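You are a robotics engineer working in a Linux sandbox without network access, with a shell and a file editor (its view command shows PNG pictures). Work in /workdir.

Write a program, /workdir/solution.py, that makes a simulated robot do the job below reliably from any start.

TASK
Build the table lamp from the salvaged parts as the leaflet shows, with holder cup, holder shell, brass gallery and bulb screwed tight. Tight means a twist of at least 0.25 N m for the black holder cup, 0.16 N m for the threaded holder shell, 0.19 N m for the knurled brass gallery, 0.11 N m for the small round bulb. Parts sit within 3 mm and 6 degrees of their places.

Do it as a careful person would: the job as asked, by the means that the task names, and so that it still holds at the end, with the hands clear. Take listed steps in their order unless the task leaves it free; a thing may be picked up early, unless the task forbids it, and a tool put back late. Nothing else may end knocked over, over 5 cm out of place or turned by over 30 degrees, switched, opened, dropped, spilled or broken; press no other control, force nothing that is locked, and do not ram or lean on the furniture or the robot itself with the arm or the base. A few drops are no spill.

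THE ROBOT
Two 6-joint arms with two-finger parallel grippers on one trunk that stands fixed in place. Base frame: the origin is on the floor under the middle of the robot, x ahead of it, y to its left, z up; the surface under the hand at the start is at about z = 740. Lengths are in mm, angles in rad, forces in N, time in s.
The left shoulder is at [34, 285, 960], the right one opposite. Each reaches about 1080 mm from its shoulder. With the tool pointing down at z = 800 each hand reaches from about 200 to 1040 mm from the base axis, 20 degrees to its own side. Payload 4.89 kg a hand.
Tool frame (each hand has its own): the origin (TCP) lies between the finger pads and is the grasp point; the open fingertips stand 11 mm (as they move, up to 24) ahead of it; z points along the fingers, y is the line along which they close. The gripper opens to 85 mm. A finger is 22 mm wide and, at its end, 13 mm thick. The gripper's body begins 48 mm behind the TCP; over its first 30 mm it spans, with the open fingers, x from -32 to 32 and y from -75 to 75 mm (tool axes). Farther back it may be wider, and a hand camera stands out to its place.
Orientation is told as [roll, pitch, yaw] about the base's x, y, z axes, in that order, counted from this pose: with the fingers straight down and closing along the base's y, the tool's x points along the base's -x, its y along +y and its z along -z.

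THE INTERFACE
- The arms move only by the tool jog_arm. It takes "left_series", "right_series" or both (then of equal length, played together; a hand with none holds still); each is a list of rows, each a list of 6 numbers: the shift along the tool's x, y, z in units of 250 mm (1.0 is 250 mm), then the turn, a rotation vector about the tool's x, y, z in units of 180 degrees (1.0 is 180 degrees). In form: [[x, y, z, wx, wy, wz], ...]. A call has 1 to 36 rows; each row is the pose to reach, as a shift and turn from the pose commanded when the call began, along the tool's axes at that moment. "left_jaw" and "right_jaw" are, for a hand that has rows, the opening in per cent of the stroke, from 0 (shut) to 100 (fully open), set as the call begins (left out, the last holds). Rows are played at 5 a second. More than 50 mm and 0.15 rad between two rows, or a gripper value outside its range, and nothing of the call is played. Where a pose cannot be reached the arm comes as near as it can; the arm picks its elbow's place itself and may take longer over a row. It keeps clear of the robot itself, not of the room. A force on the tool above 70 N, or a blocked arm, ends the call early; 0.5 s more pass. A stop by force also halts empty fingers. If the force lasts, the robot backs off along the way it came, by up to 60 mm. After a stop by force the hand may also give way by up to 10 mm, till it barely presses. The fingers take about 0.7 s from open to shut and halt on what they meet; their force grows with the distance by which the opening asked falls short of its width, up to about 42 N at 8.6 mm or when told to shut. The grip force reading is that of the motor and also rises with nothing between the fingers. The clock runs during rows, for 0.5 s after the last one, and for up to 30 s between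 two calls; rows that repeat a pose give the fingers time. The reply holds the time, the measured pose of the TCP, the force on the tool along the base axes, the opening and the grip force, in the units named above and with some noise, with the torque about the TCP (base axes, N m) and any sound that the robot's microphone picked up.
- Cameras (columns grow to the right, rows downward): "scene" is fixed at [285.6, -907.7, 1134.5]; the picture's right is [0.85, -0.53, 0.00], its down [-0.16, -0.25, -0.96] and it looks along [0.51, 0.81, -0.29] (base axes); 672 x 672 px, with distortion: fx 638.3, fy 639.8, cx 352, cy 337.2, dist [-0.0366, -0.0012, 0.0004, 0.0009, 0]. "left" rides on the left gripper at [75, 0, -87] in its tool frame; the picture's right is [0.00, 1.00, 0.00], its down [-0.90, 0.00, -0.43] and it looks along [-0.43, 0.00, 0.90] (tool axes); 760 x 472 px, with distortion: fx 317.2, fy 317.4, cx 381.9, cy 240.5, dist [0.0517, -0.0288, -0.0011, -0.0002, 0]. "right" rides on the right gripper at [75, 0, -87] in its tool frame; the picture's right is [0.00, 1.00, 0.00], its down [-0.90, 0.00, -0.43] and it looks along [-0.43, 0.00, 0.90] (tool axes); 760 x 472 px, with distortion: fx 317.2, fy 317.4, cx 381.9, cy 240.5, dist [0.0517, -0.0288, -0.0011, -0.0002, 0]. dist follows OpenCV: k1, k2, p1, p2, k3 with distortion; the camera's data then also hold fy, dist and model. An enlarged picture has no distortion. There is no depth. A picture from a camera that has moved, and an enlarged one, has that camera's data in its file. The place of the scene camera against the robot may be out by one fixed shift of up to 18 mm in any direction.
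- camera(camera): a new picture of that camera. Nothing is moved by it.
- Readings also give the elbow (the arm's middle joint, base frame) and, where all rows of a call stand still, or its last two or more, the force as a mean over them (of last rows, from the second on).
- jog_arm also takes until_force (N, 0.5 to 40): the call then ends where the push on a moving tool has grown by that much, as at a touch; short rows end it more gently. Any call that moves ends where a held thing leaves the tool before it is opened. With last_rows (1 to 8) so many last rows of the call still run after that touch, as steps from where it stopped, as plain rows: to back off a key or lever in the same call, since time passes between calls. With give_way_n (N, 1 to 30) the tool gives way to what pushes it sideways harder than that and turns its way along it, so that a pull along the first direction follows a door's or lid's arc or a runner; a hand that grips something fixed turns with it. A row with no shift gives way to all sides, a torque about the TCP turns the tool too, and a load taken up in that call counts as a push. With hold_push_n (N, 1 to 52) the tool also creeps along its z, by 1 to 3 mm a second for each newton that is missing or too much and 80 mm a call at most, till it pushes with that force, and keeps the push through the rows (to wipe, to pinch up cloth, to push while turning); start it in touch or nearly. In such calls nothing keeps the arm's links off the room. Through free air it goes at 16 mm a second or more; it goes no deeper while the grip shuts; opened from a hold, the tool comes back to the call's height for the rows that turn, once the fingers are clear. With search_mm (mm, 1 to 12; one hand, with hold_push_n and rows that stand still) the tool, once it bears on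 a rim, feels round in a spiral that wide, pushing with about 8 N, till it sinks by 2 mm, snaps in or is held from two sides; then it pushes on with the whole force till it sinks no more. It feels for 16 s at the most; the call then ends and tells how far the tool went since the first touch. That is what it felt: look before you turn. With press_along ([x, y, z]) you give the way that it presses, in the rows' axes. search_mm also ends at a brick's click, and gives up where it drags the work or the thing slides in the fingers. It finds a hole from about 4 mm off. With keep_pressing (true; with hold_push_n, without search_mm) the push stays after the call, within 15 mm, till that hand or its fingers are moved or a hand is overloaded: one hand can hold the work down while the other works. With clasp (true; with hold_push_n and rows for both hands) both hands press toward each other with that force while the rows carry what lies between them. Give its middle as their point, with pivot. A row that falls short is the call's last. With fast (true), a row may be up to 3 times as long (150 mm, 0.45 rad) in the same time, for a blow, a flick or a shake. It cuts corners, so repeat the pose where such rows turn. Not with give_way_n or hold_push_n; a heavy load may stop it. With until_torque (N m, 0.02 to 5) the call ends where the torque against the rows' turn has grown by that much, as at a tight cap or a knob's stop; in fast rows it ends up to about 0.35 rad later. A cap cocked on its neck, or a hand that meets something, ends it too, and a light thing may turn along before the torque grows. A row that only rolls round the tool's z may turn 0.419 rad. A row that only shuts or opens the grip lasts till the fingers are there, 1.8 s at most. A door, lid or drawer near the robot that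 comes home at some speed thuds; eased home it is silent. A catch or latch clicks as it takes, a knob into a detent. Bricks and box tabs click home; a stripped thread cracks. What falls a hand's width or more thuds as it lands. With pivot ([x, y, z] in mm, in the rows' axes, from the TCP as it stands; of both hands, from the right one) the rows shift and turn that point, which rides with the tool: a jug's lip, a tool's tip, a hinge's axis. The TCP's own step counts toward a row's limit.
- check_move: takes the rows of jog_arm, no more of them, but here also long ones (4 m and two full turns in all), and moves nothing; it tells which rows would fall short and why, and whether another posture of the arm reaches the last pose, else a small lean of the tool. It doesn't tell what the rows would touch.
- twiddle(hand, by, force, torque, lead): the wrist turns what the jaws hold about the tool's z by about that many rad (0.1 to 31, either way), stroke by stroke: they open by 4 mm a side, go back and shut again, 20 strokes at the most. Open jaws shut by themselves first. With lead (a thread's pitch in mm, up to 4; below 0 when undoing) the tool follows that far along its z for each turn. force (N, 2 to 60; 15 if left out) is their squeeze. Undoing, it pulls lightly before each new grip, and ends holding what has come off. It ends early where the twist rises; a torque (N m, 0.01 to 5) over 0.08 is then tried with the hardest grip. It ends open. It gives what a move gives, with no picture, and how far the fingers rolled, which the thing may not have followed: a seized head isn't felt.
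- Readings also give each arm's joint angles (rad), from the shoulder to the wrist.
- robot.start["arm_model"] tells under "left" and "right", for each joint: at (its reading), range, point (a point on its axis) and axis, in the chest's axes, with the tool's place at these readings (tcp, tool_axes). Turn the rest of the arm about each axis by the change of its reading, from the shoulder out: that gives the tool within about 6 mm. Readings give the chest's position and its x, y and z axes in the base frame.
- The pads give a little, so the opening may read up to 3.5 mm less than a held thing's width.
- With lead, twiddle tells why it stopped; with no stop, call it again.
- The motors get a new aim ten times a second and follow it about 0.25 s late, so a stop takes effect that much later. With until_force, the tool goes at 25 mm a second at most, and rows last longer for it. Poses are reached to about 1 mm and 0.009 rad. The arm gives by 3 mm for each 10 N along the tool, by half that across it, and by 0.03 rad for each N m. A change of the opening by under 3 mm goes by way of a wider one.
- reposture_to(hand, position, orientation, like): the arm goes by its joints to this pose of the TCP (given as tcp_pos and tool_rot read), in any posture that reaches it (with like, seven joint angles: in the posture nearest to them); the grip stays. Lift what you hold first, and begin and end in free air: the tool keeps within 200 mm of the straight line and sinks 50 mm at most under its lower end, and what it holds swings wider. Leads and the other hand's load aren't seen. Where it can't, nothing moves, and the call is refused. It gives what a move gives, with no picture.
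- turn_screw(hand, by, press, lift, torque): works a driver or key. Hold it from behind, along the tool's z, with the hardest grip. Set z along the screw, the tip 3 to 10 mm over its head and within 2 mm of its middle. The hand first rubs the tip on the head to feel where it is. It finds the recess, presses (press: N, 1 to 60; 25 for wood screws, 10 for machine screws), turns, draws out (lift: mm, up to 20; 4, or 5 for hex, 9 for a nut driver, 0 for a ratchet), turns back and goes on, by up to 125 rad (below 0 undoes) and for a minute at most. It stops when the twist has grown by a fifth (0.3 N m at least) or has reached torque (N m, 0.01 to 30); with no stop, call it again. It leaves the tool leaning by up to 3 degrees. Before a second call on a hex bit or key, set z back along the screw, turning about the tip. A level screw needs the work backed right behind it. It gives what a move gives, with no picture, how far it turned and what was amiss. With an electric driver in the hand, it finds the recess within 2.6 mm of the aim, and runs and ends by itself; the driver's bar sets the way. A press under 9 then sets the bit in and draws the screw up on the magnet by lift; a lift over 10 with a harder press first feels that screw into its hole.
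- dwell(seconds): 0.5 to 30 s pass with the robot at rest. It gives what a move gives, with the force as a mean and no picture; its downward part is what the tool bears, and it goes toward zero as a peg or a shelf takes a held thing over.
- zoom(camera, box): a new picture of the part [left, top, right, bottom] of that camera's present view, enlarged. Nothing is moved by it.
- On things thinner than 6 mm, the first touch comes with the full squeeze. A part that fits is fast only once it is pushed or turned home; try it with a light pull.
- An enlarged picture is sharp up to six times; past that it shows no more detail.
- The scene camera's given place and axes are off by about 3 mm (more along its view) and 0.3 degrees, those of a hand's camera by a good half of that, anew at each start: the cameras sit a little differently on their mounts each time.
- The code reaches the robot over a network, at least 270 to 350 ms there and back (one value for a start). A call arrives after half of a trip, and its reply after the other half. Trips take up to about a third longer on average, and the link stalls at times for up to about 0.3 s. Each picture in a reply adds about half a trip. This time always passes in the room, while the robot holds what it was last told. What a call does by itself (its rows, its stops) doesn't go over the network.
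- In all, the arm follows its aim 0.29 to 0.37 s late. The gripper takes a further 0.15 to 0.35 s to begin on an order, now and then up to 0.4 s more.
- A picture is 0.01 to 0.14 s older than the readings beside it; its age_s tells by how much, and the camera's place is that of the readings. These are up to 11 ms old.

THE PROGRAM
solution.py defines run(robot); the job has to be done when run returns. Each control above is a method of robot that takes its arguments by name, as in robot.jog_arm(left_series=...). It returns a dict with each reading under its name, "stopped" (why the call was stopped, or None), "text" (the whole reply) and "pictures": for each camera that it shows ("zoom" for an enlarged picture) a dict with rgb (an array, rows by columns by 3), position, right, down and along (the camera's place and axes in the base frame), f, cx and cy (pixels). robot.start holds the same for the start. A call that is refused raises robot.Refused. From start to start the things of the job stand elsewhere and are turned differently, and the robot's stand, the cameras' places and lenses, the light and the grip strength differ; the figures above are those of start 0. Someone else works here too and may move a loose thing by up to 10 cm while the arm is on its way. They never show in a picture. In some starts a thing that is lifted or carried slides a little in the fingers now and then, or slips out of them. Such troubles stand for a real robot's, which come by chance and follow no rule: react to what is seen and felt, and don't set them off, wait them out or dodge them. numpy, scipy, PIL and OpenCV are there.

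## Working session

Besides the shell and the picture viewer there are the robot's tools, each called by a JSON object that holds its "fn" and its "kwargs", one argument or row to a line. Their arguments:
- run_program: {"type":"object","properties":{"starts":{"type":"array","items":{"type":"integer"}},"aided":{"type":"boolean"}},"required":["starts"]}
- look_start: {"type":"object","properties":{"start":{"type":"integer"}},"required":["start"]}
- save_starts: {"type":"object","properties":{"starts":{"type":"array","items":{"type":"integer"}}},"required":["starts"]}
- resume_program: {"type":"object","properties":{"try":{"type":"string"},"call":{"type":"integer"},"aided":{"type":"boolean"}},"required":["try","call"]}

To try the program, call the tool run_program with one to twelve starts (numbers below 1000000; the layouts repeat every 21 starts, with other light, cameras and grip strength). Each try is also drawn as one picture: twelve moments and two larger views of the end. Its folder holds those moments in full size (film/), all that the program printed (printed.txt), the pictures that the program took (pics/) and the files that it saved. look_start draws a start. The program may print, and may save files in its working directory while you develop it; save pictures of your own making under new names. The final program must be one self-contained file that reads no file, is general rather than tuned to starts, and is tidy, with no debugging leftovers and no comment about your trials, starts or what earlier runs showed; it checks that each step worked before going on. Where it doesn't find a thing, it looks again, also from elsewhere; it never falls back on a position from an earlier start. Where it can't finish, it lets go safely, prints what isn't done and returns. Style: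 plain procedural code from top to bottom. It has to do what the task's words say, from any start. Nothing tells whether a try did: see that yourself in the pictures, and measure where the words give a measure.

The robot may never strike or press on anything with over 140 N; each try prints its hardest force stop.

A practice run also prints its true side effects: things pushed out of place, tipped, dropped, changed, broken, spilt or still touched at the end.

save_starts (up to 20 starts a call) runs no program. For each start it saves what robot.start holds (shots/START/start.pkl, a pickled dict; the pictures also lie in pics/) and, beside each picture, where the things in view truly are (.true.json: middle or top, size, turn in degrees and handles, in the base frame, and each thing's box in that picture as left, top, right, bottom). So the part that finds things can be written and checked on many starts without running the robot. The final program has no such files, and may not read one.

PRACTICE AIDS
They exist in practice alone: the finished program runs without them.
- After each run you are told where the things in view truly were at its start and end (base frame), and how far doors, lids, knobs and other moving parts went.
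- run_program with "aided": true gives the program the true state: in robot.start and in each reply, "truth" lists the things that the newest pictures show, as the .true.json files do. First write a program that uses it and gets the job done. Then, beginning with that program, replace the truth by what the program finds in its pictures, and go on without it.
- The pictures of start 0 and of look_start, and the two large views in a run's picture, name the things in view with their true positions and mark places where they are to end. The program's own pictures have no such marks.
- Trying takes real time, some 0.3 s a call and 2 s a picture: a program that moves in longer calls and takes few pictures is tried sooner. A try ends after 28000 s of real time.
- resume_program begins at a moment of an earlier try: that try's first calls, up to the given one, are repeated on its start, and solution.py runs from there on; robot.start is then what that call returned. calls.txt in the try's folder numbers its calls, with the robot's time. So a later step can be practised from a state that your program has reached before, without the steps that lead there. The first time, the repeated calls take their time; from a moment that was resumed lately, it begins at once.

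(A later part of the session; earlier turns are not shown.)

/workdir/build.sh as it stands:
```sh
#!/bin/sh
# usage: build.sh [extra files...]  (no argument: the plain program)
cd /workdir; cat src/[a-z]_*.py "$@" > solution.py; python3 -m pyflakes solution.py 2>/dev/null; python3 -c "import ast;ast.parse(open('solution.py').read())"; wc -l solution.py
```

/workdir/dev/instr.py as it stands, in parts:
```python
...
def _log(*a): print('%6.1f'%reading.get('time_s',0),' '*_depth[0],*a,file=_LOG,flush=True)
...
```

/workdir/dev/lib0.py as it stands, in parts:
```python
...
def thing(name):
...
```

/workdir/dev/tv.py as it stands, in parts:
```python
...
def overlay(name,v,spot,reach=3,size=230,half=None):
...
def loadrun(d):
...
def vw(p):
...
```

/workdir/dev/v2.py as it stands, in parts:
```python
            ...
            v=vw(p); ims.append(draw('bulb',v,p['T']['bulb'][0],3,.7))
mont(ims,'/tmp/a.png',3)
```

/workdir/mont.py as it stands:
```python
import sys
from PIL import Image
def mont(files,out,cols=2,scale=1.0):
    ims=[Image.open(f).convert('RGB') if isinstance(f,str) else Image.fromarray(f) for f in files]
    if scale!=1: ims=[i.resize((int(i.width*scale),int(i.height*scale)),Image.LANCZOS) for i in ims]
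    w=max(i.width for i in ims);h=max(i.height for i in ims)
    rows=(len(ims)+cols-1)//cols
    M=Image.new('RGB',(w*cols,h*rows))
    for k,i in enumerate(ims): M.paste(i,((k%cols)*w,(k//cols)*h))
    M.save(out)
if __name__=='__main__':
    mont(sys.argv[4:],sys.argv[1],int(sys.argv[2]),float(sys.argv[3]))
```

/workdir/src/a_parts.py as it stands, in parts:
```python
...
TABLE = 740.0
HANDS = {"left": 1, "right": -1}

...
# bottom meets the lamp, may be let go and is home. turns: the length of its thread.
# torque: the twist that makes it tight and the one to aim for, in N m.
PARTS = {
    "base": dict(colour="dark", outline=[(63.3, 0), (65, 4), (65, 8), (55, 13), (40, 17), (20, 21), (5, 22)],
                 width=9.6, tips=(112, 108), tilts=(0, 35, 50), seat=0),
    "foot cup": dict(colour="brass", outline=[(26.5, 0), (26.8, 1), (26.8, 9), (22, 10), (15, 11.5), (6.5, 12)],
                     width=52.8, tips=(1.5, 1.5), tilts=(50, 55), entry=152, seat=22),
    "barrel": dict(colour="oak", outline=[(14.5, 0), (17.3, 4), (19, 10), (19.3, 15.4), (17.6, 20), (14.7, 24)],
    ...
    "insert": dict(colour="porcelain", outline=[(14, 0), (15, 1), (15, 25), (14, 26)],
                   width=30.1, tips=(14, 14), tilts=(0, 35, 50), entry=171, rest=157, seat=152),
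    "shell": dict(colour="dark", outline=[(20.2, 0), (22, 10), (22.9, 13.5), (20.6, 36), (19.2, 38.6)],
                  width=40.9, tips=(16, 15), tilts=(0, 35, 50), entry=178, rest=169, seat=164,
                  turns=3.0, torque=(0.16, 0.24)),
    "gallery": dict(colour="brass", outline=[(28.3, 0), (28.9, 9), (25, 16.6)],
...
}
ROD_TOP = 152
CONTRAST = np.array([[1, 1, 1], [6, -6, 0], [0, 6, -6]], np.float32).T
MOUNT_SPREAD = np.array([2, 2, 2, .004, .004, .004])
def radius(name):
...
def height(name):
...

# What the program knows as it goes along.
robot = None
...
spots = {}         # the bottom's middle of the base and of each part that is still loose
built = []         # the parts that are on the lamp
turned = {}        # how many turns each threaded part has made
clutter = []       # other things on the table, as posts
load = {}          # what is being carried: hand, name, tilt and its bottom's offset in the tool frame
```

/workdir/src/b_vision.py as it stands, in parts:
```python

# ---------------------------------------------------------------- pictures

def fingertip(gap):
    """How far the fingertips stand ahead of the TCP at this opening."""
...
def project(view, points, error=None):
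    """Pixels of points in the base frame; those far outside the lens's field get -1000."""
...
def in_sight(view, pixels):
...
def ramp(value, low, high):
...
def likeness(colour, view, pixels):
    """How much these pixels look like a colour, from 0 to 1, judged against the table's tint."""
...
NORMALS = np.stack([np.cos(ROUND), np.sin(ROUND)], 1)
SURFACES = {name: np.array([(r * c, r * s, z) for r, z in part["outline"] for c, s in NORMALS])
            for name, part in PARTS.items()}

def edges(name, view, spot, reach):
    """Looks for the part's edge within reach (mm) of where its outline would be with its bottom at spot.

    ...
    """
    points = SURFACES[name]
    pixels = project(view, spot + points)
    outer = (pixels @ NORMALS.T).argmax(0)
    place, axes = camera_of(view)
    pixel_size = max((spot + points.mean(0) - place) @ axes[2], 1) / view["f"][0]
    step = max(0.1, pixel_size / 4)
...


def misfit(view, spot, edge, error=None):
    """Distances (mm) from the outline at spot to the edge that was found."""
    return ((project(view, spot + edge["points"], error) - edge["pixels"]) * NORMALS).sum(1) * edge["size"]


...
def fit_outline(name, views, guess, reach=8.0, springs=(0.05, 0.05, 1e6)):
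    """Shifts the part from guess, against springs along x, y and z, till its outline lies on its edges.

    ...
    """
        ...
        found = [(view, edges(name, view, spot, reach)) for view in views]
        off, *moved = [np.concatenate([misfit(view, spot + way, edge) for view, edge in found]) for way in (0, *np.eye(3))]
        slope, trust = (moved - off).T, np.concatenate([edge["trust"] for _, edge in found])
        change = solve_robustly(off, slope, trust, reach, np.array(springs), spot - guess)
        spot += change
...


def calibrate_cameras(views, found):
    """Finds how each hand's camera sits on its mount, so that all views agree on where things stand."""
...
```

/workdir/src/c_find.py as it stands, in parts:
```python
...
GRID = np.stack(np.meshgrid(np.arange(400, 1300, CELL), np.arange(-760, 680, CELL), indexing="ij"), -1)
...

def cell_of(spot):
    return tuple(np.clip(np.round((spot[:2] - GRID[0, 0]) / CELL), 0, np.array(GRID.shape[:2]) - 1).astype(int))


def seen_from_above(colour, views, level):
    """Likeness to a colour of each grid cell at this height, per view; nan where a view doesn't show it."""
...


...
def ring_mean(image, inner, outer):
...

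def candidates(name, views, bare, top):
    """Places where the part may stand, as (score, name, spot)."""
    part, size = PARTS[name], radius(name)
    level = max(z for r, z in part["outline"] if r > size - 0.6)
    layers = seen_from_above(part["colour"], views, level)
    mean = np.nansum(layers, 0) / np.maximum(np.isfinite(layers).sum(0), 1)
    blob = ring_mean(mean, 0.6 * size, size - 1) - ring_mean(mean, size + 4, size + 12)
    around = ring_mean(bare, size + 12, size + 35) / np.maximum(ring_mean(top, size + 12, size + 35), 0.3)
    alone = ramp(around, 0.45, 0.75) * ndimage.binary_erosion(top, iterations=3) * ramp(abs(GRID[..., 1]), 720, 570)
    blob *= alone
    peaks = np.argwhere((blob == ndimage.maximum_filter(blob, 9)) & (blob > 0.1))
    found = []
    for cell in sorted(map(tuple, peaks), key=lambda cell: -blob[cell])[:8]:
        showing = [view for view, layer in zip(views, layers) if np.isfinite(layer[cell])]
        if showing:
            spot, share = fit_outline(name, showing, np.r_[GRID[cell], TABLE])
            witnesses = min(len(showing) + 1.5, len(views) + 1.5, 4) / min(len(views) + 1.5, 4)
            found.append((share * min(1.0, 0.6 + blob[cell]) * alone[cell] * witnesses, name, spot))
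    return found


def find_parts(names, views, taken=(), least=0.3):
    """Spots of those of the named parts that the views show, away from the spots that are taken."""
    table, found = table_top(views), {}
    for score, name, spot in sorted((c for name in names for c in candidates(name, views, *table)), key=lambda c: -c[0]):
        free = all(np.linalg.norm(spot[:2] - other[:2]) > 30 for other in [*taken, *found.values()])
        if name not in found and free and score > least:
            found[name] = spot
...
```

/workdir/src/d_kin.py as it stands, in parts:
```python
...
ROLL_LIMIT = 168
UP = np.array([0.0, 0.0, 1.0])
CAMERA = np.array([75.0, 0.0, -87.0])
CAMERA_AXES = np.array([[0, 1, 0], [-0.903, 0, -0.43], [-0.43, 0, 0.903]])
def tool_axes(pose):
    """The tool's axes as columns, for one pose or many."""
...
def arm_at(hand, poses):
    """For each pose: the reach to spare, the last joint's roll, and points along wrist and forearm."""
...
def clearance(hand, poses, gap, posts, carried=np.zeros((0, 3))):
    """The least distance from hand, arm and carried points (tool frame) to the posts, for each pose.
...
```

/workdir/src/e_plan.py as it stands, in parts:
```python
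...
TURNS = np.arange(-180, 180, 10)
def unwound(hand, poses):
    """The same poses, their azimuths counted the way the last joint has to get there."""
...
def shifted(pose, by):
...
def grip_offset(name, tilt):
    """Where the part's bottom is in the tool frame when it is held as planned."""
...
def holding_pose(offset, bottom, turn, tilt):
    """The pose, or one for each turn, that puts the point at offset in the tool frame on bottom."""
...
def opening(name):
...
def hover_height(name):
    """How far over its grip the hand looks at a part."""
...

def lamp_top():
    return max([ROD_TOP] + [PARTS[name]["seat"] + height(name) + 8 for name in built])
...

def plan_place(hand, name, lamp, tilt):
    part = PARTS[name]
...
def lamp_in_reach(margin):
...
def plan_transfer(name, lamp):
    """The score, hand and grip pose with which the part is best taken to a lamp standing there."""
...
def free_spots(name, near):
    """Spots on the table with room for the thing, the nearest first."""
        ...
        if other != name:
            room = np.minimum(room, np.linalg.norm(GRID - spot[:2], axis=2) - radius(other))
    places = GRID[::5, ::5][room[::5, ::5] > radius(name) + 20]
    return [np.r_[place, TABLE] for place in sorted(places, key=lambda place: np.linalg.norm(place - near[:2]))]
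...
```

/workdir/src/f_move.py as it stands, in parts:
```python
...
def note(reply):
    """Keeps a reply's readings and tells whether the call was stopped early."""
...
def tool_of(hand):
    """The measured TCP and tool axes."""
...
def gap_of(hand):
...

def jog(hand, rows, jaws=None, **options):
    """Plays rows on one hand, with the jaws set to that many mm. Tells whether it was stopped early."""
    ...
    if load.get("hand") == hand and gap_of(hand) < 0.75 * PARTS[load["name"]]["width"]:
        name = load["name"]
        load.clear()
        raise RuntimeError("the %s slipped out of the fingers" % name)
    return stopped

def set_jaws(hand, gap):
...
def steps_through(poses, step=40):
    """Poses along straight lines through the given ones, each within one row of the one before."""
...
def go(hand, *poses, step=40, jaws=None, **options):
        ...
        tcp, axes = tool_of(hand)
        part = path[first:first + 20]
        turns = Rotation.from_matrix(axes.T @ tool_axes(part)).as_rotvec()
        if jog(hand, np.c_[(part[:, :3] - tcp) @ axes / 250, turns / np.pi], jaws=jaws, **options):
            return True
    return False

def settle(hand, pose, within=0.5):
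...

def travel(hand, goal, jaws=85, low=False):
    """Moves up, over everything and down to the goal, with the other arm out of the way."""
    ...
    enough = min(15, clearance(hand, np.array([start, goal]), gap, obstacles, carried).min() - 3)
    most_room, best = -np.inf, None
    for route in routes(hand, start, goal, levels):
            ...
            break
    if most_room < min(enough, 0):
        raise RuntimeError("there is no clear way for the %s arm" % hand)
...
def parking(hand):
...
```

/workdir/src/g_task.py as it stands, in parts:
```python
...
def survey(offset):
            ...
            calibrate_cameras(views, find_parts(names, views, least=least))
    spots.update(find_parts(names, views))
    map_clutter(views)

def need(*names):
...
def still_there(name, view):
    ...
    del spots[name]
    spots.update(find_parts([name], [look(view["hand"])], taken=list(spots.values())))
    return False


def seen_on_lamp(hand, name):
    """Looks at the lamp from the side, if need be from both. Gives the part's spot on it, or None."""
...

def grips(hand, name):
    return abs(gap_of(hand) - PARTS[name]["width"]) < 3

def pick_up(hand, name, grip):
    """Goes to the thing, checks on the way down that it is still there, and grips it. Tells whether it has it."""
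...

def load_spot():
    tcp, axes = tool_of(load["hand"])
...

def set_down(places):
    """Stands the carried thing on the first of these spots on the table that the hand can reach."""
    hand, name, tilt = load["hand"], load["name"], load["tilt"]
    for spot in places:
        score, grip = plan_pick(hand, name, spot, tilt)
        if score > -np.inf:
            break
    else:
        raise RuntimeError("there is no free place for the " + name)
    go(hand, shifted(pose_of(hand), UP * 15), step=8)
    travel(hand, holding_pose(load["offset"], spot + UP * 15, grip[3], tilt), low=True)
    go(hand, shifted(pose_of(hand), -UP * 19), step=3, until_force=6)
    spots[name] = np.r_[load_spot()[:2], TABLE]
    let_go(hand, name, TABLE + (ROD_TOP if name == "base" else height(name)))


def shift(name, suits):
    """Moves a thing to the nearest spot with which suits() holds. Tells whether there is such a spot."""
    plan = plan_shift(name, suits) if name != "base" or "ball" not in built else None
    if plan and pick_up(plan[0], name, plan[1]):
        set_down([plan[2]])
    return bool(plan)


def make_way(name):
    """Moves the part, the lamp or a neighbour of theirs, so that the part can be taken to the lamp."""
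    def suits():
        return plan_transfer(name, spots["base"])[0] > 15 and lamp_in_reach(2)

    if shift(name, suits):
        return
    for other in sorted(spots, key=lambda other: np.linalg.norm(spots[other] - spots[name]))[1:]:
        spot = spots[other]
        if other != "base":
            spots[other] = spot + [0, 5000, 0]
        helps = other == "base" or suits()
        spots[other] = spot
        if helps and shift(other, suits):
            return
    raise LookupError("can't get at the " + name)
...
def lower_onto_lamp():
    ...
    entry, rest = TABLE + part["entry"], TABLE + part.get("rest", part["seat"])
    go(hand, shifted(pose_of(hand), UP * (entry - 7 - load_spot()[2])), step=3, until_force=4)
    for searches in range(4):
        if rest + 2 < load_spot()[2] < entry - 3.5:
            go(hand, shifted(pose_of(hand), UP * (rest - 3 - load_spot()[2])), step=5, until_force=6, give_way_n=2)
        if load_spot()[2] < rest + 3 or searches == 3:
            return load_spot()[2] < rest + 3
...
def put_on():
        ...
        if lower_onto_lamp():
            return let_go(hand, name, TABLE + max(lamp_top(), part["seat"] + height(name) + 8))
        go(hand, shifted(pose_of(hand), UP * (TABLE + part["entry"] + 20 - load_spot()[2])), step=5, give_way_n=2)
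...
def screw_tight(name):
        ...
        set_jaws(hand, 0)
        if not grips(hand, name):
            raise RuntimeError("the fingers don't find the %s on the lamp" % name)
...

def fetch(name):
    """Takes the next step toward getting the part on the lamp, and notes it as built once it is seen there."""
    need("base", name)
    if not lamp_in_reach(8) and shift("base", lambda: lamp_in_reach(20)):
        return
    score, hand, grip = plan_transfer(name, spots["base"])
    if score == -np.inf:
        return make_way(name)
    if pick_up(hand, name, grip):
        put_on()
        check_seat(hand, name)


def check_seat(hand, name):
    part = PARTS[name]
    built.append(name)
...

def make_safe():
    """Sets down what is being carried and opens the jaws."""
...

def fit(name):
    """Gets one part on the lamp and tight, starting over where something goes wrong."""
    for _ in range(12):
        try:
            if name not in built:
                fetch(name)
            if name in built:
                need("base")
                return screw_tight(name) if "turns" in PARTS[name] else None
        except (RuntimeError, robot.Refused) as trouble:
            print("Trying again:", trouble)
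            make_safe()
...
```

```bash
cd /workdir/dev && cat > v3.py <<'E'
from tv import *
D=loadrun('/workdir/runs/014_start37')
p=[p for p in D['pics'] if p['time']<915][-1]
spots.update(p['spots']); built[:]=p['built']+['bulb']; clutter[:]=D['clutter']
cur={'left':np.array([831.8,-114.4,1026.7,109.8,34.9]),'right':parking('right')}
pose_of=lambda h:cur[h]; gap_of=lambda h:56.
def go(hand,*poses,**k):
    path=steps_through([cur[hand],*poses]); print(np.array(poses)); print(np.c_[path,arm_at(hand,path)[0],arm_at(hand,path)[1]]); raise SystemExit
seen_on_lamp('left','bulb')
E
python3 v3.py
```

```text
Traceback (most recent call last):
  File "/workdir/dev/v3.py", line 9, in <module>
    seen_on_lamp('left','bulb')
    ~~~~~~~~~~~~^^^^^^^^^^^^^^^
  File "/workdir/src/g_task.py", line 81, in seen_on_lamp
    for liked in np.array([90, -90]) * np.copysign(1, pose_of(hand)[3]):
                                                      ~~~~~~~^^^^^^
  File "/workdir/src/f_move.py", line 18, in pose_of
    tcp, axes = tool_of(hand)
                ~~~~~~~^^^^^^
  File "/workdir/src/f_move.py", line 13, in tool_of
    axes = Rotation.from_euler("xyz", reading[hand + "_tool_rot"]).as_matrix() * [-1, 1, -1]
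                                      ~~~~~~~^^^^^^^^^^^^^^^^^^^^
KeyError: 'left_tool_rot'
```

```bash
cd /workdir/dev && sed -i "s#^from tv import \*#exec(open('tv.py').read())#" v3.py && python3 v3.py
```

```text
[[ 831.8  -114.4  1061.41  109.8    34.9 ]
 [ 755.52  -23.07 1061.41 -180.      0.  ]
 [ 941.07 -141.28 1035.21 -180.      0.  ]]
[[ 831.8  -114.4  1061.41  109.8    34.9    44.52  135.3 ]
 [ 829.98 -112.23 1061.41  102.9    34.07   33.58  127.18]
 [ 828.17 -110.05 1061.41   96.     33.24   21.21  118.9 ]
 [ 826.35 -107.88 1061.41   89.1    32.41    7.66  110.58]
 [ 824.54 -105.7  1061.41   82.2    31.58   -6.72  102.31]
 [ 822.72 -103.53 1061.41   75.3    30.75  -21.54   94.19]
 [ 820.9  -101.35 1061.41   68.4    29.91  -36.38   86.31]
 [ 819.09  -99.18 1061.41   61.5    29.08  -50.84   78.71]
 [ 817.27  -97.   1061.41   54.6    28.25  -64.55   71.41]
 [ 815.45  -94.83 1061.41   47.7    27.42  -77.22   64.42]
 [ 813.64  -92.66 1061.41   40.8    26.59  -88.59   57.7 ]
 [ 811.82  -90.48 1061.41   33.9    25.76  -98.47   51.23]
 [ 810.01  -88.31 1061.41   27.     24.93 -106.75   44.96]
 [ 808.19  -86.13 1061.41   20.1    24.1  -113.33   38.85]
 [ 806.37  -83.96 1061.41   13.2    23.27 -118.18   32.86]
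 [ 804.56  -81.78 1061.41    6.3    22.44 -121.27   26.95]
 [ 802.74  -79.61 1061.41   -0.6    21.6  -122.64   21.07]
 [ 800.93  -77.43 1061.41   -7.5    20.77 -122.33   15.18]
 [ 799.11  -75.26 1061.41  -14.4    19.94 -120.4     9.26]
 [ 797.29  -73.09 1061.41  -21.3    19.11 -116.97    3.28]
 [ 795.48  -70.91 1061.41  -28.2    18.28 -112.13   -2.79]
 [ 793.66  -68.74 1061.41  -35.1    17.45 -106.03   -8.97]
 [ 791.84  -66.56 1061.41  -42.     16.62  -98.82  -15.27]
 [ 790.03  -64.39 1061.41  -48.9    15.79  -90.67  -21.7 ]
 [ 788.21  -62.21 1061.41  -55.8    14.96  -81.77  -28.27]
 [ 786.4   -60.04 1061.41  -62.7    14.13  -72.31  -34.97]
 [ 784.58  -57.87 1061.41  -69.6    13.3   -62.49  -41.79]
 [ 782.76  -55.69 1061.41  -76.5    12.46  -52.51  -48.73]
 [ 780.95  -53.52 1061.41  -83.4    11.63  -42.57  -55.77]
 [ 779.13  -51.34 1061.41  -90.3    10.8   -32.85  -62.89]
 [ 777.32  -49.17 1061.41  -97.2     9.97  -23.53  -70.07]
 [ 775.5   -46.99 1061.41 -104.1     9.14  -14.76  -77.3 ]
 [ 773.68  -44.82 1061.41 -111.      8.31   -6.67  -84.55]
 [ 771.87  -42.64 1061.41 -117.9     7.48    0.61  -91.83]
 [ 770.05  -40.47 1061.41 -124.8     6.65    7.02  -99.11]
 [ 768.23  -38.3  1061.41 -131.7     5.82   12.48 -106.4 ]
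 [ 766.42  -36.12 1061.41 -138.6     4.99   16.97 -113.67]
 [ 764.6   -33.95 1061.41 -145.5     4.15   20.47 -120.93]
 [ 762.79  -31.77 1061.41 -152.4     3.32   23.02 -128.18]
 [ 760.97  -29.6  1061.41 -159.3     2.49   24.66 -135.4 ]
 [ 759.15  -27.42 1061.41 -166.2     1.66   25.46 -142.59]
 [ 757.34  -25.25 1061.41 -173.1     0.83   25.53 -149.74]
 [ 755.52  -23.07 1061.41 -180.      0.     24.98 -156.85]
 [ 786.45  -42.77 1057.05 -180.      0.     -6.84 -156.45]
 [ 817.37  -62.47 1052.68 -180.      0.    -39.07 -156.08]
 [ 848.3   -82.18 1048.31 -180.      0.    -71.67 -155.74]
 [ 879.22 -101.88 1043.94 -180.      0.   -104.6  -155.43]
 [ 910.15 -121.58 1039.57 -180.      0.   -137.83 -155.14]
 [ 941.07 -141.28 1035.21 -180.      0.   -171.32 -154.87]]
```

```bash
cd /workdir && cp -r src src_v2 && python3 - <<'E'
import re
def sub(f,a,b,n=1):
    s=open('src/'+f).read(); assert s.count(a)>=1,(f,a); open('src/'+f,'w').write(s.replace(a,b) if n==0 else s.replace(a,b,n))

sub('a_parts.py','''built = []  ''','''doubtful = set()   # the loose parts that have moved, and so may have fallen over
built = []  ''')
sub('a_parts.py','''entry=171, rest=157, seat=152),''','''entry=171, rest=157, seat=152,
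                   mark=("brass", 9.5, 26)),''')
sub('a_parts.py','''turns=3.0, torque=(0.16, 0.24)),''','''turns=3.0, torque=(0.16, 0.24), mark=("dark", 22, 13)),''')

sub('b_vision.py','''def edges(name, view, spot, reach):''','''def placed(points, spot):
    """A part's points in the base frame. A spot is its bottom's middle; a rotation vector (degrees) may follow."""
    return spot[:3] + (Rotation.from_rotvec(spot[3:], degrees=True).apply(points) if len(spot) > 3 else points)


def edges(name, view, spot, reach):''')
sub('b_vision.py','''    pixels = project(view, spot + points)
''','''    pixels = project(view, placed(points, spot))
''')
sub('b_vision.py','(spot + points.mean(0) - place)','(placed(points.mean(0), spot) - place)')
sub('b_vision.py','project(view, spot + edge["points"], error)','project(view, placed(edge["points"], spot), error)')
sub('b_vision.py','''Shifts the part from guess, against springs along x, y and z, till''','''Moves the part from guess, against a spring on each of its values, till''')
sub('b_vision.py','''        off, *moved = [np.concatenate([misfit(view, spot + way, edge) for view, edge in found]) for way in (0, *np.eye(3))]
''','''        off, *moved = [np.concatenate([misfit(view, spot + way, edge) for view, edge in found])
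                       for way in (0, *np.eye(len(spot)))]
''')
sub('b_vision.py','''def calibrate_cameras(''','''def marked(name, view, spot):
    """How well the view shows the ring that tells the part's top from its bottom, if it has one."""
    if "mark" not in PARTS[name]:
        return 0.0
    colour, size, level = PARTS[name]["mark"]
    ring = placed(np.c_[size * NORMALS, np.full(len(NORMALS), level)], spot)
    return likeness(colour, view, project(view, ring)[None]).mean()


def fit_posture(name, views, near):
    """Fits the part upright, upside down and lying every way round. Gives the best spot and its share."""
    fits = []
    for turn in [(0, 0, 0), (180, 0, 0)] + [(90 * c, 90 * s, 0) for c, s in NORMALS[::6]]:
        points = placed(SURFACES[name], np.r_[0, 0, 0, turn])
        guess = np.r_[near[:2] - points.mean(0)[:2], TABLE - points[:, 2].min(), turn]
        spot, share = fit_outline(name, views, guess, 10, (0.05, 0.05, 0.5, 0.02, 0.02, 0.02))
        score = share + np.mean([marked(name, view, spot) for view in views]) + 0.05 * (not any(turn))
        fits.append((score, spot, share))
    return max(fits, key=lambda fit: fit[0])[1:]


def calibrate_cameras(''')

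sub('f_move.py','''        if jog(hand, np.c_[(part[:, :3] - tcp) @ axes / 250, turns / np.pi], jaws=jaws, **options):
            return True
''','''        stopped = jog(hand, np.c_[(part[:, :3] - tcp) @ axes / 250, turns / np.pi], jaws=jaws, **options)
        if stopped or np.linalg.norm(tool_of(hand)[0] - part[-1, :3]) > 20:
            return True
''')
sub('f_move.py','''        part = path[first:first + 20]
''','''        part = np.vstack([steps_through([pose_of(hand), path[first]], 1.1 * step), path[first + 1:first + 20]])
''')
E
grep -n "SURFACES\|load\[\"tilt\"\]" src/*.py
```

```text
src/b_vision.py:107:SURFACES = {name: np.array([(r * c, r * s, z) for r, z in part["outline"] for c, s in NORMALS])
src/b_vision.py:122:    points = SURFACES[name]
src/b_vision.py:185:        points = placed(SURFACES[name], np.r_[0, 0, 0, turn])
src/f_move.py:103:        upright = tool_axes(np.array([0, 0, 0, 0, load["tilt"]]))
src/f_move.py:104:        carried = load["offset"] + np.vstack([np.zeros(3), SURFACES[load["name"]][::5]]) @ upright
src/g_task.py:127:    sideways = 0.05 if load["tilt"] else 3
src/g_task.py:148:    hand, name, tilt = load["hand"], load["name"], load["tilt"]
src/g_task.py:205:    hand, name, tilt = load["hand"], load["name"], load["tilt"]
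```

```bash
cd /workdir/dev && cat > v4.py <<'E'
exec(open('tv.py').read())
import collections
R=collections.defaultdict(list); A=collections.defaultdict(list); order=list(PARTS); ims=[]
for d in sorted(glob.glob('/workdir/runs/014_*')):
    D=loadrun(d)
    for p in D['pics']:
        if p['ctx'] and p['ctx'][-1][0]=='seen_on_lamp':
            n=p['ctx'][-1][2]; v=vw(p)
            for m,out in ((n,R),(order[min(order.index(n)+1,12)],A)):
                part=PARTS[m]; b=p['spots']['base']+UP*part['rest' if 'turns' in part else 'seat']
                s,sh=fit_outline(m,[v],b,4,(30,30,.02)); out[m].append((sh,s[2]-b[2],marked(m,v,s)))
            if n=='insert' and len(ims)<6: ims.append(overlay(n,v,p['spots']['base']+UP*152,3,260))
for k in R:
    r=np.array(R[k]); a=np.array(A[k] or [[0,0,0]]); print(k,'present: share',r[:,0].min().round(2),'dz',r[:,1].min().round(1),r[:,1].max().round(1),'mark',r[:,2].min().round(2),'| absent share',a[:,0].max().round(2),'mark',a[:,2].max().round(2))
print(np.array(R['insert']).T)
mont(ims,'/tmp/a.png',6)
E
python3 v4.py
```

```text
foot cup present: share 0.66 dz -1.8 0.8 mark 0.0 | absent share 0 mark 0
barrel present: share 0.63 dz -1.4 1.6 mark 0.0 | absent share 0.0 mark 0.0
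reel present: share 0.54 dz 0.1 1.4 mark 0.0 | absent share 0.05 mark 0.0
disc present: share 0.82 dz -0.1 1.6 mark 0.0 | absent share 0.33 mark 0.0
ball present: share 0.86 dz -1.0 0.8 mark 0.0 | absent share 0.02 mark 0.0
sleeve present: share 0.59 dz -0.6 1.3 mark 0.0 | absent share 0.05 mark 0.0
holder cup present: share 0.8 dz -1.0 0.6 mark 0.0 | absent share 0.35 mark 0.0
insert present: share 0.28 dz -4.2 1.0 mark 0.27 | absent share 0.08 mark 0.01
shell present: share 0.49 dz -0.3 0.7 mark 0.89 | absent share 0.53 mark 0.45
gallery present: share 0.86 dz -0.6 0.8 mark 0.0 | absent share 0.05 mark 0.0
bulb present: share 0.77 dz -1.7 -0.5 mark 0.0 | absent share 0.13 mark 0.0
shade present: share 0.82 dz -0.9 1.1 mark 0.0 | absent share 0.98 mark 0.0
[[ 0.28  0.29  0.51  0.52  0.46  0.51  0.53  0.52  0.51  0.51  0.51  0.52  0.31  0.5   0.45  0.53  0.29  0.28  0.51]
 [-0.1  -3.4   1.05  0.76  0.36  0.18 -0.77 -0.37  0.34 -0.57 -0.86 -0.32 -3.63 -0.57 -0.46 -0.48 -4.23 -4.18  0.18]
 [ 1.    0.27  1.    1.    1.    1.    1.    1.    1.    1.    1.    1.    0.27  1.    1.    1.    0.28  0.29  1.  ]]
```

View /tmp/a.png

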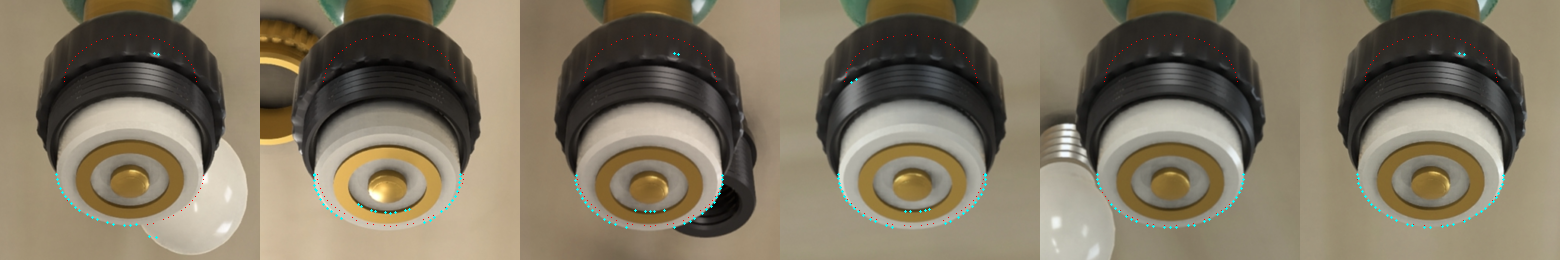

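```bash
cd /workdir/dev && python3 - <<'E'
import json,glob
for s in (0,2,5,7,14):
    T={}
    for f in glob.glob('/workdir/shots/%d/pics/*.true.json'%s):
        d=json.load(open(f))
        for t in (d if isinstance(d,list) else d.get('things',d)): T[t['name']]=t
    print(s,[(n,t['centre'],t['size'],t['tilt']) for n,t in T.items() if 'bulb' in n or 'stand' in n or 'wood' in n])
E
cat > v5.py <<'E'
exec(open('tv.py').read())
ims=[]
for s in (38,26,28,35,37,9):
    D=loadrun('/workdir/runs/014_start%d'%s)
    p=[p for p in D['pics'] if p['ctx'] and p['ctx'][-1][0]=='pick_up' and p['ctx'][-1][2]=='bulb'][0]
    v=vw(p); ims.append(overlay('bulb',v,p['T']['bulb'][0],3,260,70))
mont(ims,'/tmp/a.png',6)
E
python3 v5.py
```

```text
0 [('small round bulb', [711.0, -22.0, 776.0], [45.0, 45.0, 72.0], 0)]
2 [('small round bulb', [719.0, 42.0, 776.0], [45.0, 45.0, 72.0], 0)]
5 [('small round bulb', [693.0, 253.0, 776.0], [45.0, 45.0, 72.0], 0), ('wooden bulb stand', [880.0, 190.0, 751.0], [56.0, 56.0, 22.0], 0)]
7 [('small round bulb', [927.0, 258.0, 776.0], [45.0, 45.0, 72.0], 0)]
14 [('small round bulb', [739.0, 341.0, 776.0], [45.0, 45.0, 72.0], 0)]
```

View /tmp/a.png

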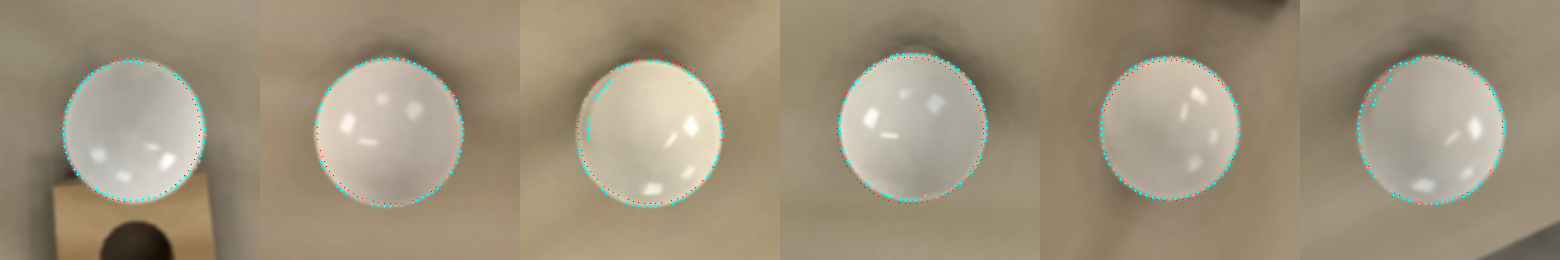

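```bash
cd /workdir && python3 - <<'E'
import re
def sub(f,a,b,n=1):
    s=open('src/'+f).read(); assert s.count(a)>=1,(f,a); open('src/'+f,'w').write(s.replace(a,b) if n==0 else s.replace(a,b,n))
def cut(f,first,nxt,new):
    s=open('src/'+f).read(); i=s.index(first); j=s.index(nxt,i+1); open('src/'+f,'w').write(s[:i]+new+s[j:])

sub('a_parts.py','ROD_TOP = 152\n','SAME_BOTH_WAYS = ("barrel", "reel", "disc", "ball", "sleeve", "shade")\nROD_TOP = 152\n')
sub('a_parts.py','''# torque: the twist''','''# mark: colour, radius and height of a ring that tells its top from its bottom.
# torque: the twist''')
sub('a_parts.py','''# What the program knows''','''def extent(name):
    """The radius of a ball that holds the part, however it lies."""
    return np.hypot(radius(name), height(name) / 2)


# What the program knows''')

cut('b_vision.py','def marked(','def calibrate_cameras(','''def axis_of(spot):
    return placed(UP, spot) - spot[:3]


def under_middle(name, spot):
    """The point of the table under the part's middle."""
    return np.r_[placed(UP * height(name) / 2, spot)[:2], TABLE]


def marked(name, view, spot):
    """How well the view shows the part's mark, if it has one."""
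    if "mark" not in PARTS[name]:
        return 0.0
    colour, size, level = PARTS[name]["mark"]
    pixels = project(view, placed(np.c_[size * NORMALS, np.full(len(NORMALS), level)], spot))[None]
    return (likeness(colour, view, pixels) * in_sight(view, pixels)).mean()


def fit_posture(name, views, near):
    """Fits the part upright, upside down and lying every way round. Gives the best spot and its share."""
    fits = []
    for turn in [(0, 0, 0), (180, 0, 0)] + [(90 * c, 90 * s, 0) for c, s in NORMALS[::6]]:
        points = placed(SURFACES[name], np.r_[0, 0, 0, turn])
        guess = np.r_[near[:2] - points.mean(0)[:2], TABLE - points[:, 2].min(), turn]
        spot, share = fit_outline(name, views, guess, 10, (0.05, 0.05, 0.5, 0.02, 0.02, 0.02))
        if name not in SAME_BOTH_WAYS or axis_of(spot)[2] > -0.5:
            mark = np.mean([marked(name, view, spot) for view in views])
            fits.append((share + mark + 0.05 * (not any(turn)), spot, share))
    return max(fits, key=lambda fit: fit[0])[1:]


''')
sub('d_kin.py','UP = np.array([0.0, 0.0, 1.0])\n','')
sub('a_parts.py','HANDS = {','UP = np.array([0.0, 0.0, 1.0])\nHANDS = {')

cut('c_find.py','def cell_of(','def seen_from_above(','')
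cut('c_find.py','def candidates(','def find_parts(','''def candidates(name, views, bare, top):
    """Places where the part may be, as (score, name, spot)."""
    part, size, fallen = PARTS[name], radius(name), name in doubtful
    blob = np.zeros(bare.shape)
    for level in [max(z for r, z in part["outline"] if r > size - 0.6)] + [size] * fallen:
        layers = seen_from_above(part["colour"], views, level)
        mean = np.nansum(layers, 0) / np.maximum(np.isfinite(layers).sum(0), 1)
        blob = np.maximum(blob, ring_mean(mean, 0.6 * size, size - 1) - ring_mean(mean, size + 4, size + 12))
    around = ring_mean(bare, size + 12, size + 35) / np.maximum(ring_mean(top, size + 12, size + 35), 0.3)
    alone = ramp(around + 0.25 * fallen, 0.45, 0.75) * ndimage.binary_erosion(top, iterations=3)
    alone *= ramp(abs(GRID[..., 1]), 720, 570)
    blob *= alone
    peaks = np.argwhere((blob == ndimage.maximum_filter(blob, 9)) & (blob > 0.1))
    found = []
    for cell in sorted(map(tuple, peaks), key=lambda cell: -blob[cell])[:8]:
        showing = [view for view, layer in zip(views, layers) if np.isfinite(layer[cell])]
        if showing:
            spot, share = fit_outline(name, showing, np.r_[GRID[cell], TABLE])
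            if fallen and share < 0.7:
                spot, share = fit_posture(name, showing[:4], GRID[cell])
                spot, share = under_middle(name, spot), 0.9 * share
            witnesses = min(len(showing) + 1.5, len(views) + 1.5, 4) / min(len(views) + 1.5, 4)
            found.append((share * min(1.0, 0.6 + blob[cell]) * alone[cell] * witnesses, name, spot))
    return found


''')

cut('e_plan.py','def lamp_top(','def plan_place(','''def stacked():
    """The parts that are on the lamp, or may be because it isn't known where else they are."""
    return [name for name in list(PARTS)[1:] if name not in spots and name != load.get("name")]


def top_on_lamp(name):
    return PARTS[name]["seat"] + height(name) + 8


def lamp_top():
    return max([ROD_TOP] + [top_on_lamp(name) for name in stacked()])


def footprint(name):
    return extent(name) if name in doubtful else radius(name)


def posts(without=()):
    """All that stands on the table as upright cylinders [x, y, radius, top]."""
    found = [(*spot[:2], footprint(name), TABLE + (2 * extent(name) if name in doubtful else height(name)))
             for name, spot in spots.items() if name not in without]
    if "base" in spots and "base" not in without:
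        found.append((*spots["base"][:2], 5, TABLE + ROD_TOP))
        found += [(*spots["base"][:2], radius(name), TABLE + top_on_lamp(name)) for name in stacked()]
    return np.array(found + clutter).reshape(-1, 4)


def best_turn(hand, stations, gap, obstacles, cost=None):
    """Of poses for each turn at several stations: the roomiest turn's score and its pose at the first."""
    near = obstacles[np.linalg.norm(obstacles[:, :2] - stations[0][0, :2], axis=1) < 520]
    room = np.min([clearance(hand, poses, gap, near) for poses in stations], 0)
    spare = np.min([arm_at(hand, poses)[0] for poses in stations], 0)
    poses = unwound(hand, stations[0])
    cost = 0.02 * abs(poses[:, 3] - pose_of(hand)[3]) if cost is None else cost
    score = np.where(room > 3, np.minimum(room, 25) + 0.4 * np.minimum(spare, 30) - cost, -np.inf)
    return score.max(), poses[score.argmax()]


def plan_pick(hand, name, spot, tilt, offset=None):
    grip = holding_pose(grip_offset(name, tilt) if offset is None else offset, spot, TURNS, tilt)
    stations = [shifted(grip, UP * hover_height(name) * share) for share in (0, 0.3, 0.6, 1)]
    return best_turn(hand, stations, opening(name), posts(without=[name]))


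def plan_righting(name, spot, lean):
    """Score, hand and grip pose for a fallen part: across its axis, leaning toward its top as far as there is room."""
    axis, part = axis_of(spot), PARTS[name]
    waist = spot[:3] + axis * (part["tips"][1] + 12)
    turns = np.arange(-180, 180, 5)
    askew = abs(turns) * np.sin(np.radians(lean))
    turns, askew = turns[askew < 16] + np.degrees(np.arctan2(-axis[1], -axis[0])), askew[askew < 16]
    plans = []
    for tilt in range(-45, 51, 5):
        lowest = waist[2] - 6 * np.cos(np.radians(tilt)) - 11 * np.sin(np.radians(abs(tilt)))
        grip = holding_pose(UP * (fingertip(part["width"]) - 6), waist + UP * max(TABLE + 2 - lowest, 0), turns, tilt)
        for hand in HANDS:
            stations = [shifted(grip, UP * rise) for rise in (0, 30, 70)]
            score, pose = best_turn(hand, stations, opening(name), posts(without=[name]), 1.5 * askew)
            plans.append((score - abs(tilt + lean - 55), hand, pose))
    return max(plans, key=lambda plan: plan[0])


''')
sub('e_plan.py','''axis=2) - radius(other))''','''axis=2) - footprint(other))''')
sub('e_plan.py','''> radius(name) + 20]''','''> footprint(name) + 20]''')

cut('f_move.py','def travel(','    most_room, best = -np.inf','''def load_points():
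    """The carried thing's surface in the tool frame."""
    return load["offset"] + SURFACES[load["name"]] @ tool_axes(np.array([0, 0, 0, 0, load["tilt"]]))


def travel(hand, goal, jaws=85, low=False):
    """Moves up, over everything and down to the goal, with the other arm out of the way."""
    other = next(name for name in HANDS if name != hand)
    if np.linalg.norm(pose_of(other)[:3] - parking(other)[:3]) > 30 and np.any(goal != parking(hand)):
        travel(other, parking(other))
    start, goal, carried = pose_of(hand), unwound(hand, goal), np.zeros((0, 3))
    levels = TABLE + np.r_[[35, 75, 125] * low, lamp_top() + np.array([60, 25, 110])]
    if load.get("hand") == hand:
        carried, jaws = load_points()[::5], None
        levels = levels + np.linalg.norm(carried, axis=1).max() - 25
    gap, obstacles = max(gap_of(hand), jaws or 0), posts()
    enough = min(15, clearance(hand, np.array([start, goal]), gap, obstacles, carried).min() - 3)
''')
sub('f_move.py','if most_room < min(enough, 0):','if most_room < min(enough, 0) or arm_at(hand, goal)[0] < 0:')
sub('f_move.py','''        name = load["name"]
        load.clear()
''','''        name = load["name"]
        load.clear()
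        doubt(name)
''')
sub('f_move.py','''def jog(''','''def doubt(name):
    if name != "base":
        doubtful.add(name)


def jog(''')

sub('g_task.py','''    spots.update(find_parts(names, views))
    map_clutter''','''    found = find_parts(names, views)
    for name in set(names) & set(spots):
        if name not in found or np.linalg.norm(found[name] - spots[name]) > 6:
            doubt(name)
    spots.update(found)
    map_clutter''')
sub('g_task.py','''    spots.update(find_parts([name], [look(view["hand"])], taken=list(spots.values())))
''','''    spots.update(find_parts([name], [look(view["hand"])], taken=list(spots.values())))
    doubt(name)
''')
cut('g_task.py','def seen_on_lamp(','# ------','''def views_around(middle, half_width):
    """Enlarged views of a point from up to three sides, taken one by one as they are asked for."""
    beside = holding_pose(np.array([-100, 0, max(70, TABLE + 130 - middle[2])]), middle, TURNS, 0)
    hands = sorted(HANDS, key=lambda hand: np.linalg.norm(pose_of(hand)[:3] - middle))
    for side in sorted(np.split(beside, 3), key=lambda side: abs(side[6, 3] - pose_of(hands[0])[3])):
        for hand in hands:
            score, pose = best_turn(hand, [side], 85, posts(), 0.1 * abs(side[:, 3] - side[6, 3]))
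            if score > -np.inf:
                travel(hand, pose)
                yield look(hand, middle, half_width)
                break


def seen_on_lamp(name):
    """Tells whether the part is seen to sit on the lamp at the right height."""
    part = PARTS[name]
    bottom = spots["base"] + UP * part["rest" if "turns" in part else "seat"]
    for view in views_around(bottom + UP * height(name) / 2, extent(name) + 15):
        spot, share = fit_outline(name, [view], bottom, reach=4, springs=(30, 30, 0.02))
        if marked(name, view, bottom) > 0.7 if "mark" in part else share > 0.45 and abs(spot[2] - bottom[2]) < 3:
            return True
    return False


''')
cut('g_task.py','def pick_up(','def load_spot(','''def close_on(hand, name, grip, bottom, lean=0):
    """Lowers the open hand to the grip pose and shuts it. Tells whether it has the thing."""
    if not go(hand, shifted(grip, UP * 2), until_force=8):
        settle(hand, grip, 0.7)
        set_jaws(hand, 0)
        if abs(gap_of(hand) - PARTS[name]["width"]) < (6 if lean else 3):
            tcp, axes = tool_of(hand)
            load.update(hand=hand, name=name, tilt=grip[4] + lean, offset=(bottom - tcp) @ axes * [1, 0, 1])
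            del spots[name]
            return True
        set_jaws(hand, opening(name))
    doubt(name)
    go(hand, shifted(grip, UP * hover_height(name)))
    return False


def pick_up(hand, name, grip):
    """Goes to the thing, checks on the way down that it is still there, and grips it. Tells whether it has it."""
    turn, tilt = grip[3:]
    travel(hand, shifted(grip, UP * hover_height(name)), jaws=opening(name))
    if not still_there(name, look(hand)):
        return False
    near = (ROD_TOP if name == "base" else height(name)) + 10 - PARTS[name]["tips"][bool(tilt)]
    stopped = go(hand, holding_pose(grip_offset(name, tilt), spots[name] + UP * near, turn, tilt), step=20)
    if stopped or not still_there(name, look(hand, spots[name] + UP * height(name) / 2, radius(name) + 20)):
        go(hand, shifted(grip, UP * hover_height(name)))
        return False
    grip = holding_pose(grip_offset(name, tilt), spots[name], turn, tilt)
    settle(hand, shifted(grip, UP * near), 1.0)
    return close_on(hand, name, grip, spots[name])


''')
cut('g_task.py','def grips(','def close_on(','')
sub('g_task.py','if not grips(hand, name):','if abs(gap_of(hand) - part["width"]) > 3:')
cut('g_task.py','def set_down(','def shift(','''def set_down(places):
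    """Sets the carried thing on the first of these spots that the hand reaches, as upright as the hand can turn it."""
    hand, name, tilt = load["hand"], load["name"], min(load["tilt"], 65)
    axes = tool_axes(np.array([0, 0, 0, 0, tilt]))
    points = load_points() @ axes.T
    foot = np.r_[points.mean(0)[:2], points[:, 2].min()] @ axes
    for spot in places:
        score, pose = plan_pick(hand, name, spot, tilt, foot)
        if score > -np.inf:
            break
    else:
        raise RuntimeError("there is no free place for the " + name)
    go(hand, shifted(pose_of(hand), UP * 15), step=8)
    travel(hand, shifted(pose, UP * 15), low=True)
    go(hand, shifted(pose, -UP * 8), step=3, until_force=6)
    spots[name] = spot
    let_go(hand, name, TABLE + (ROD_TOP if name == "base" else height(name)))


def stand_up(name):
    """Looks closely at a part that has moved. If it has fallen, it is turned toward upright and set down again."""
    views = list(views_around(spots[name] + UP * radius(name), extent(name) + 25))
    spot, share = fit_posture(name, views, spots[name]) if views else (None, 0)
    if share < 0.4:
        del spots[name]
        return
    spots[name], lean = under_middle(name, spot), np.degrees(np.arccos(np.clip(axis_of(spot)[2], -1, 1)))
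    if lean < 10 and spot[2] < TABLE + 4:
        return doubtful.remove(name)
    score, hand, grip = plan_righting(name, spot, lean)
    if score == -np.inf:
        raise LookupError("can't get at the fallen " + name)
    travel(hand, shifted(grip, UP * 70), jaws=opening(name))
    settle(hand, shifted(grip, UP * min(extent(name) + 15, 70)), 1.0)
    if close_on(hand, name, grip, spot[:3], lean):
        set_down(free_spots(name, (spot[:3] + [780, 0, TABLE]) / 2))


''')
sub('g_task.py','''    if plan and pick_up(plan[0], name, plan[1]):
''','''    if plan and name in doubtful:
        stand_up(name)
    elif plan and pick_up(plan[0], name, plan[1]):
''')
sub('g_task.py','''UP * (rest - 3 - load_spot()[2])), step=5''','''UP * (rest - 10 - load_spot()[2])), step=5''')
sub('g_task.py','''        if rest + 2 < load_spot()[2] < entry - 3.5:''','''        if rest - 10 < load_spot()[2] < entry - 3.5:''')
sub('g_task.py','''TABLE + max(lamp_top(), part["seat"] + height(name) + 8))''','''TABLE + max(lamp_top(), top_on_lamp(name)))''')
cut('g_task.py','def fetch(','def make_safe(','''def fetch(name):
    """Takes the next step toward getting the part on the lamp."""
    need(name)
    if name in doubtful:
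        return stand_up(name)
    if not lamp_in_reach(8) and shift("base", lambda: lamp_in_reach(20)):
        return
    score, hand, grip = plan_transfer(name, spots["base"])
    if score == -np.inf:
        make_way(name)
    elif pick_up(hand, name, grip):
        put_on()


''')
cut('g_task.py','def fit(name)','        except (RuntimeError','''def fit(name):
    """Gets one part on the lamp and tight, starting over where something goes wrong."""
    for _ in range(20):
        try:
            need("base")
            if name not in built and name not in spots and seen_on_lamp(name):
                built.append(name)
            if name in built:
                return screw_tight(name) if "turns" in PARTS[name] else None
            fetch(name)
''')
E
cat > dev/e9.py <<'E'


# ======== experiment: lay every part on its side, then look at it ========
def _topple(name, lean):
    plans=[(*plan_pick(h,name,spots[name],t),h) for h in HANDS for t in (62,55,50)]
    plans=[p for p in plans if p[0]>-np.inf]
    if not plans: _log('no pick',name); return False
    _,grip,hand=max(plans,key=lambda p:p[0]+p[1][4])
    if not pick_up(hand,name,grip): return False
    tilt=max(load['tilt']-lean,-45); doubt(name)
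    axes = tool_axes(np.array([0, 0, 0, 0, tilt])); points = load_points() @ axes.T
    foot = np.r_[points.mean(0)[:2], points[:, 2].min()] @ axes
    for spot in free_spots(name,load_spot()):
        score, pose = plan_pick(hand, name, spot, tilt, foot)
        if score > -np.inf:
            ok=np.array([clearance(hand,q[None],opening(name),posts())[0] for q in holding_pose(foot,spot,TURNS,tilt)])
            pose=holding_pose(foot,spot,np.random.choice(TURNS[ok>min(8,ok.max()-1)]),tilt); break
    go(hand, shifted(pose_of(hand), UP * 15), step=8)
    travel(hand, shifted(pose, UP * 15), low=True)
    go(hand, shifted(unwound(hand,pose), -UP * 8), step=3, until_force=6)
    spots[name]=spot; let_go(hand,name,TABLE+60); _log('LAID',name,'heading',pose[3]+180,'lean',grip[4]-tilt)
    return True
def _exp(r):
    global robot
    robot=r; note(r.start); need(*PARTS); np.random.seed(int(spots['base'][0]))
    for name in list(PARTS)[1:]:
        try:
            if name in spots and _topple(name,{'bulb':70,'foot cup':110,'gallery':110}.get(name,90)):
                _ctx.append(('data',name)); list(views_around(spots[name]+UP*radius(name),extent(name)+25)); _ctx.pop()
        except Exception as e:
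            _log('EXC',_tb.format_exc()); make_safe()
    _ctx.append(('data','survey'))
    for hand, side in HANDS.items():
        for pose in SURVEY: travel(hand, pose * [1, side, 1, side, 1]); look(hand)
_run=_exp
E
./build.sh dev/instr.py dev/e9.py
```

```text
1247 solution.py
```

```bash
cd /workdir && python3 - <<'E'
def cut(f,first,nxt,new):
    s=open('src/'+f).read(); i=s.index(first); j=s.index(nxt,i+1); open('src/'+f,'w').write(s[:i]+new+s[j:])
cut('g_task.py','    go(hand, shifted(pose_of(hand), UP * (entry - 7','        if load_spot()[2] < rest + 3 or searches','''    touched = go(hand, shifted(pose_of(hand), UP * (entry - 7 - load_spot()[2])), step=3, until_force=4)
    for searches in range(4):
        if rest + 2 < load_spot()[2] < entry - 3.5 or not (touched or searches):
            go(hand, shifted(pose_of(hand), UP * (rest - 10 - load_spot()[2])), step=5, until_force=6, give_way_n=2)
''')
E
./build.sh dev/instr.py dev/e9.py
```

```text
1247 solution.py
```

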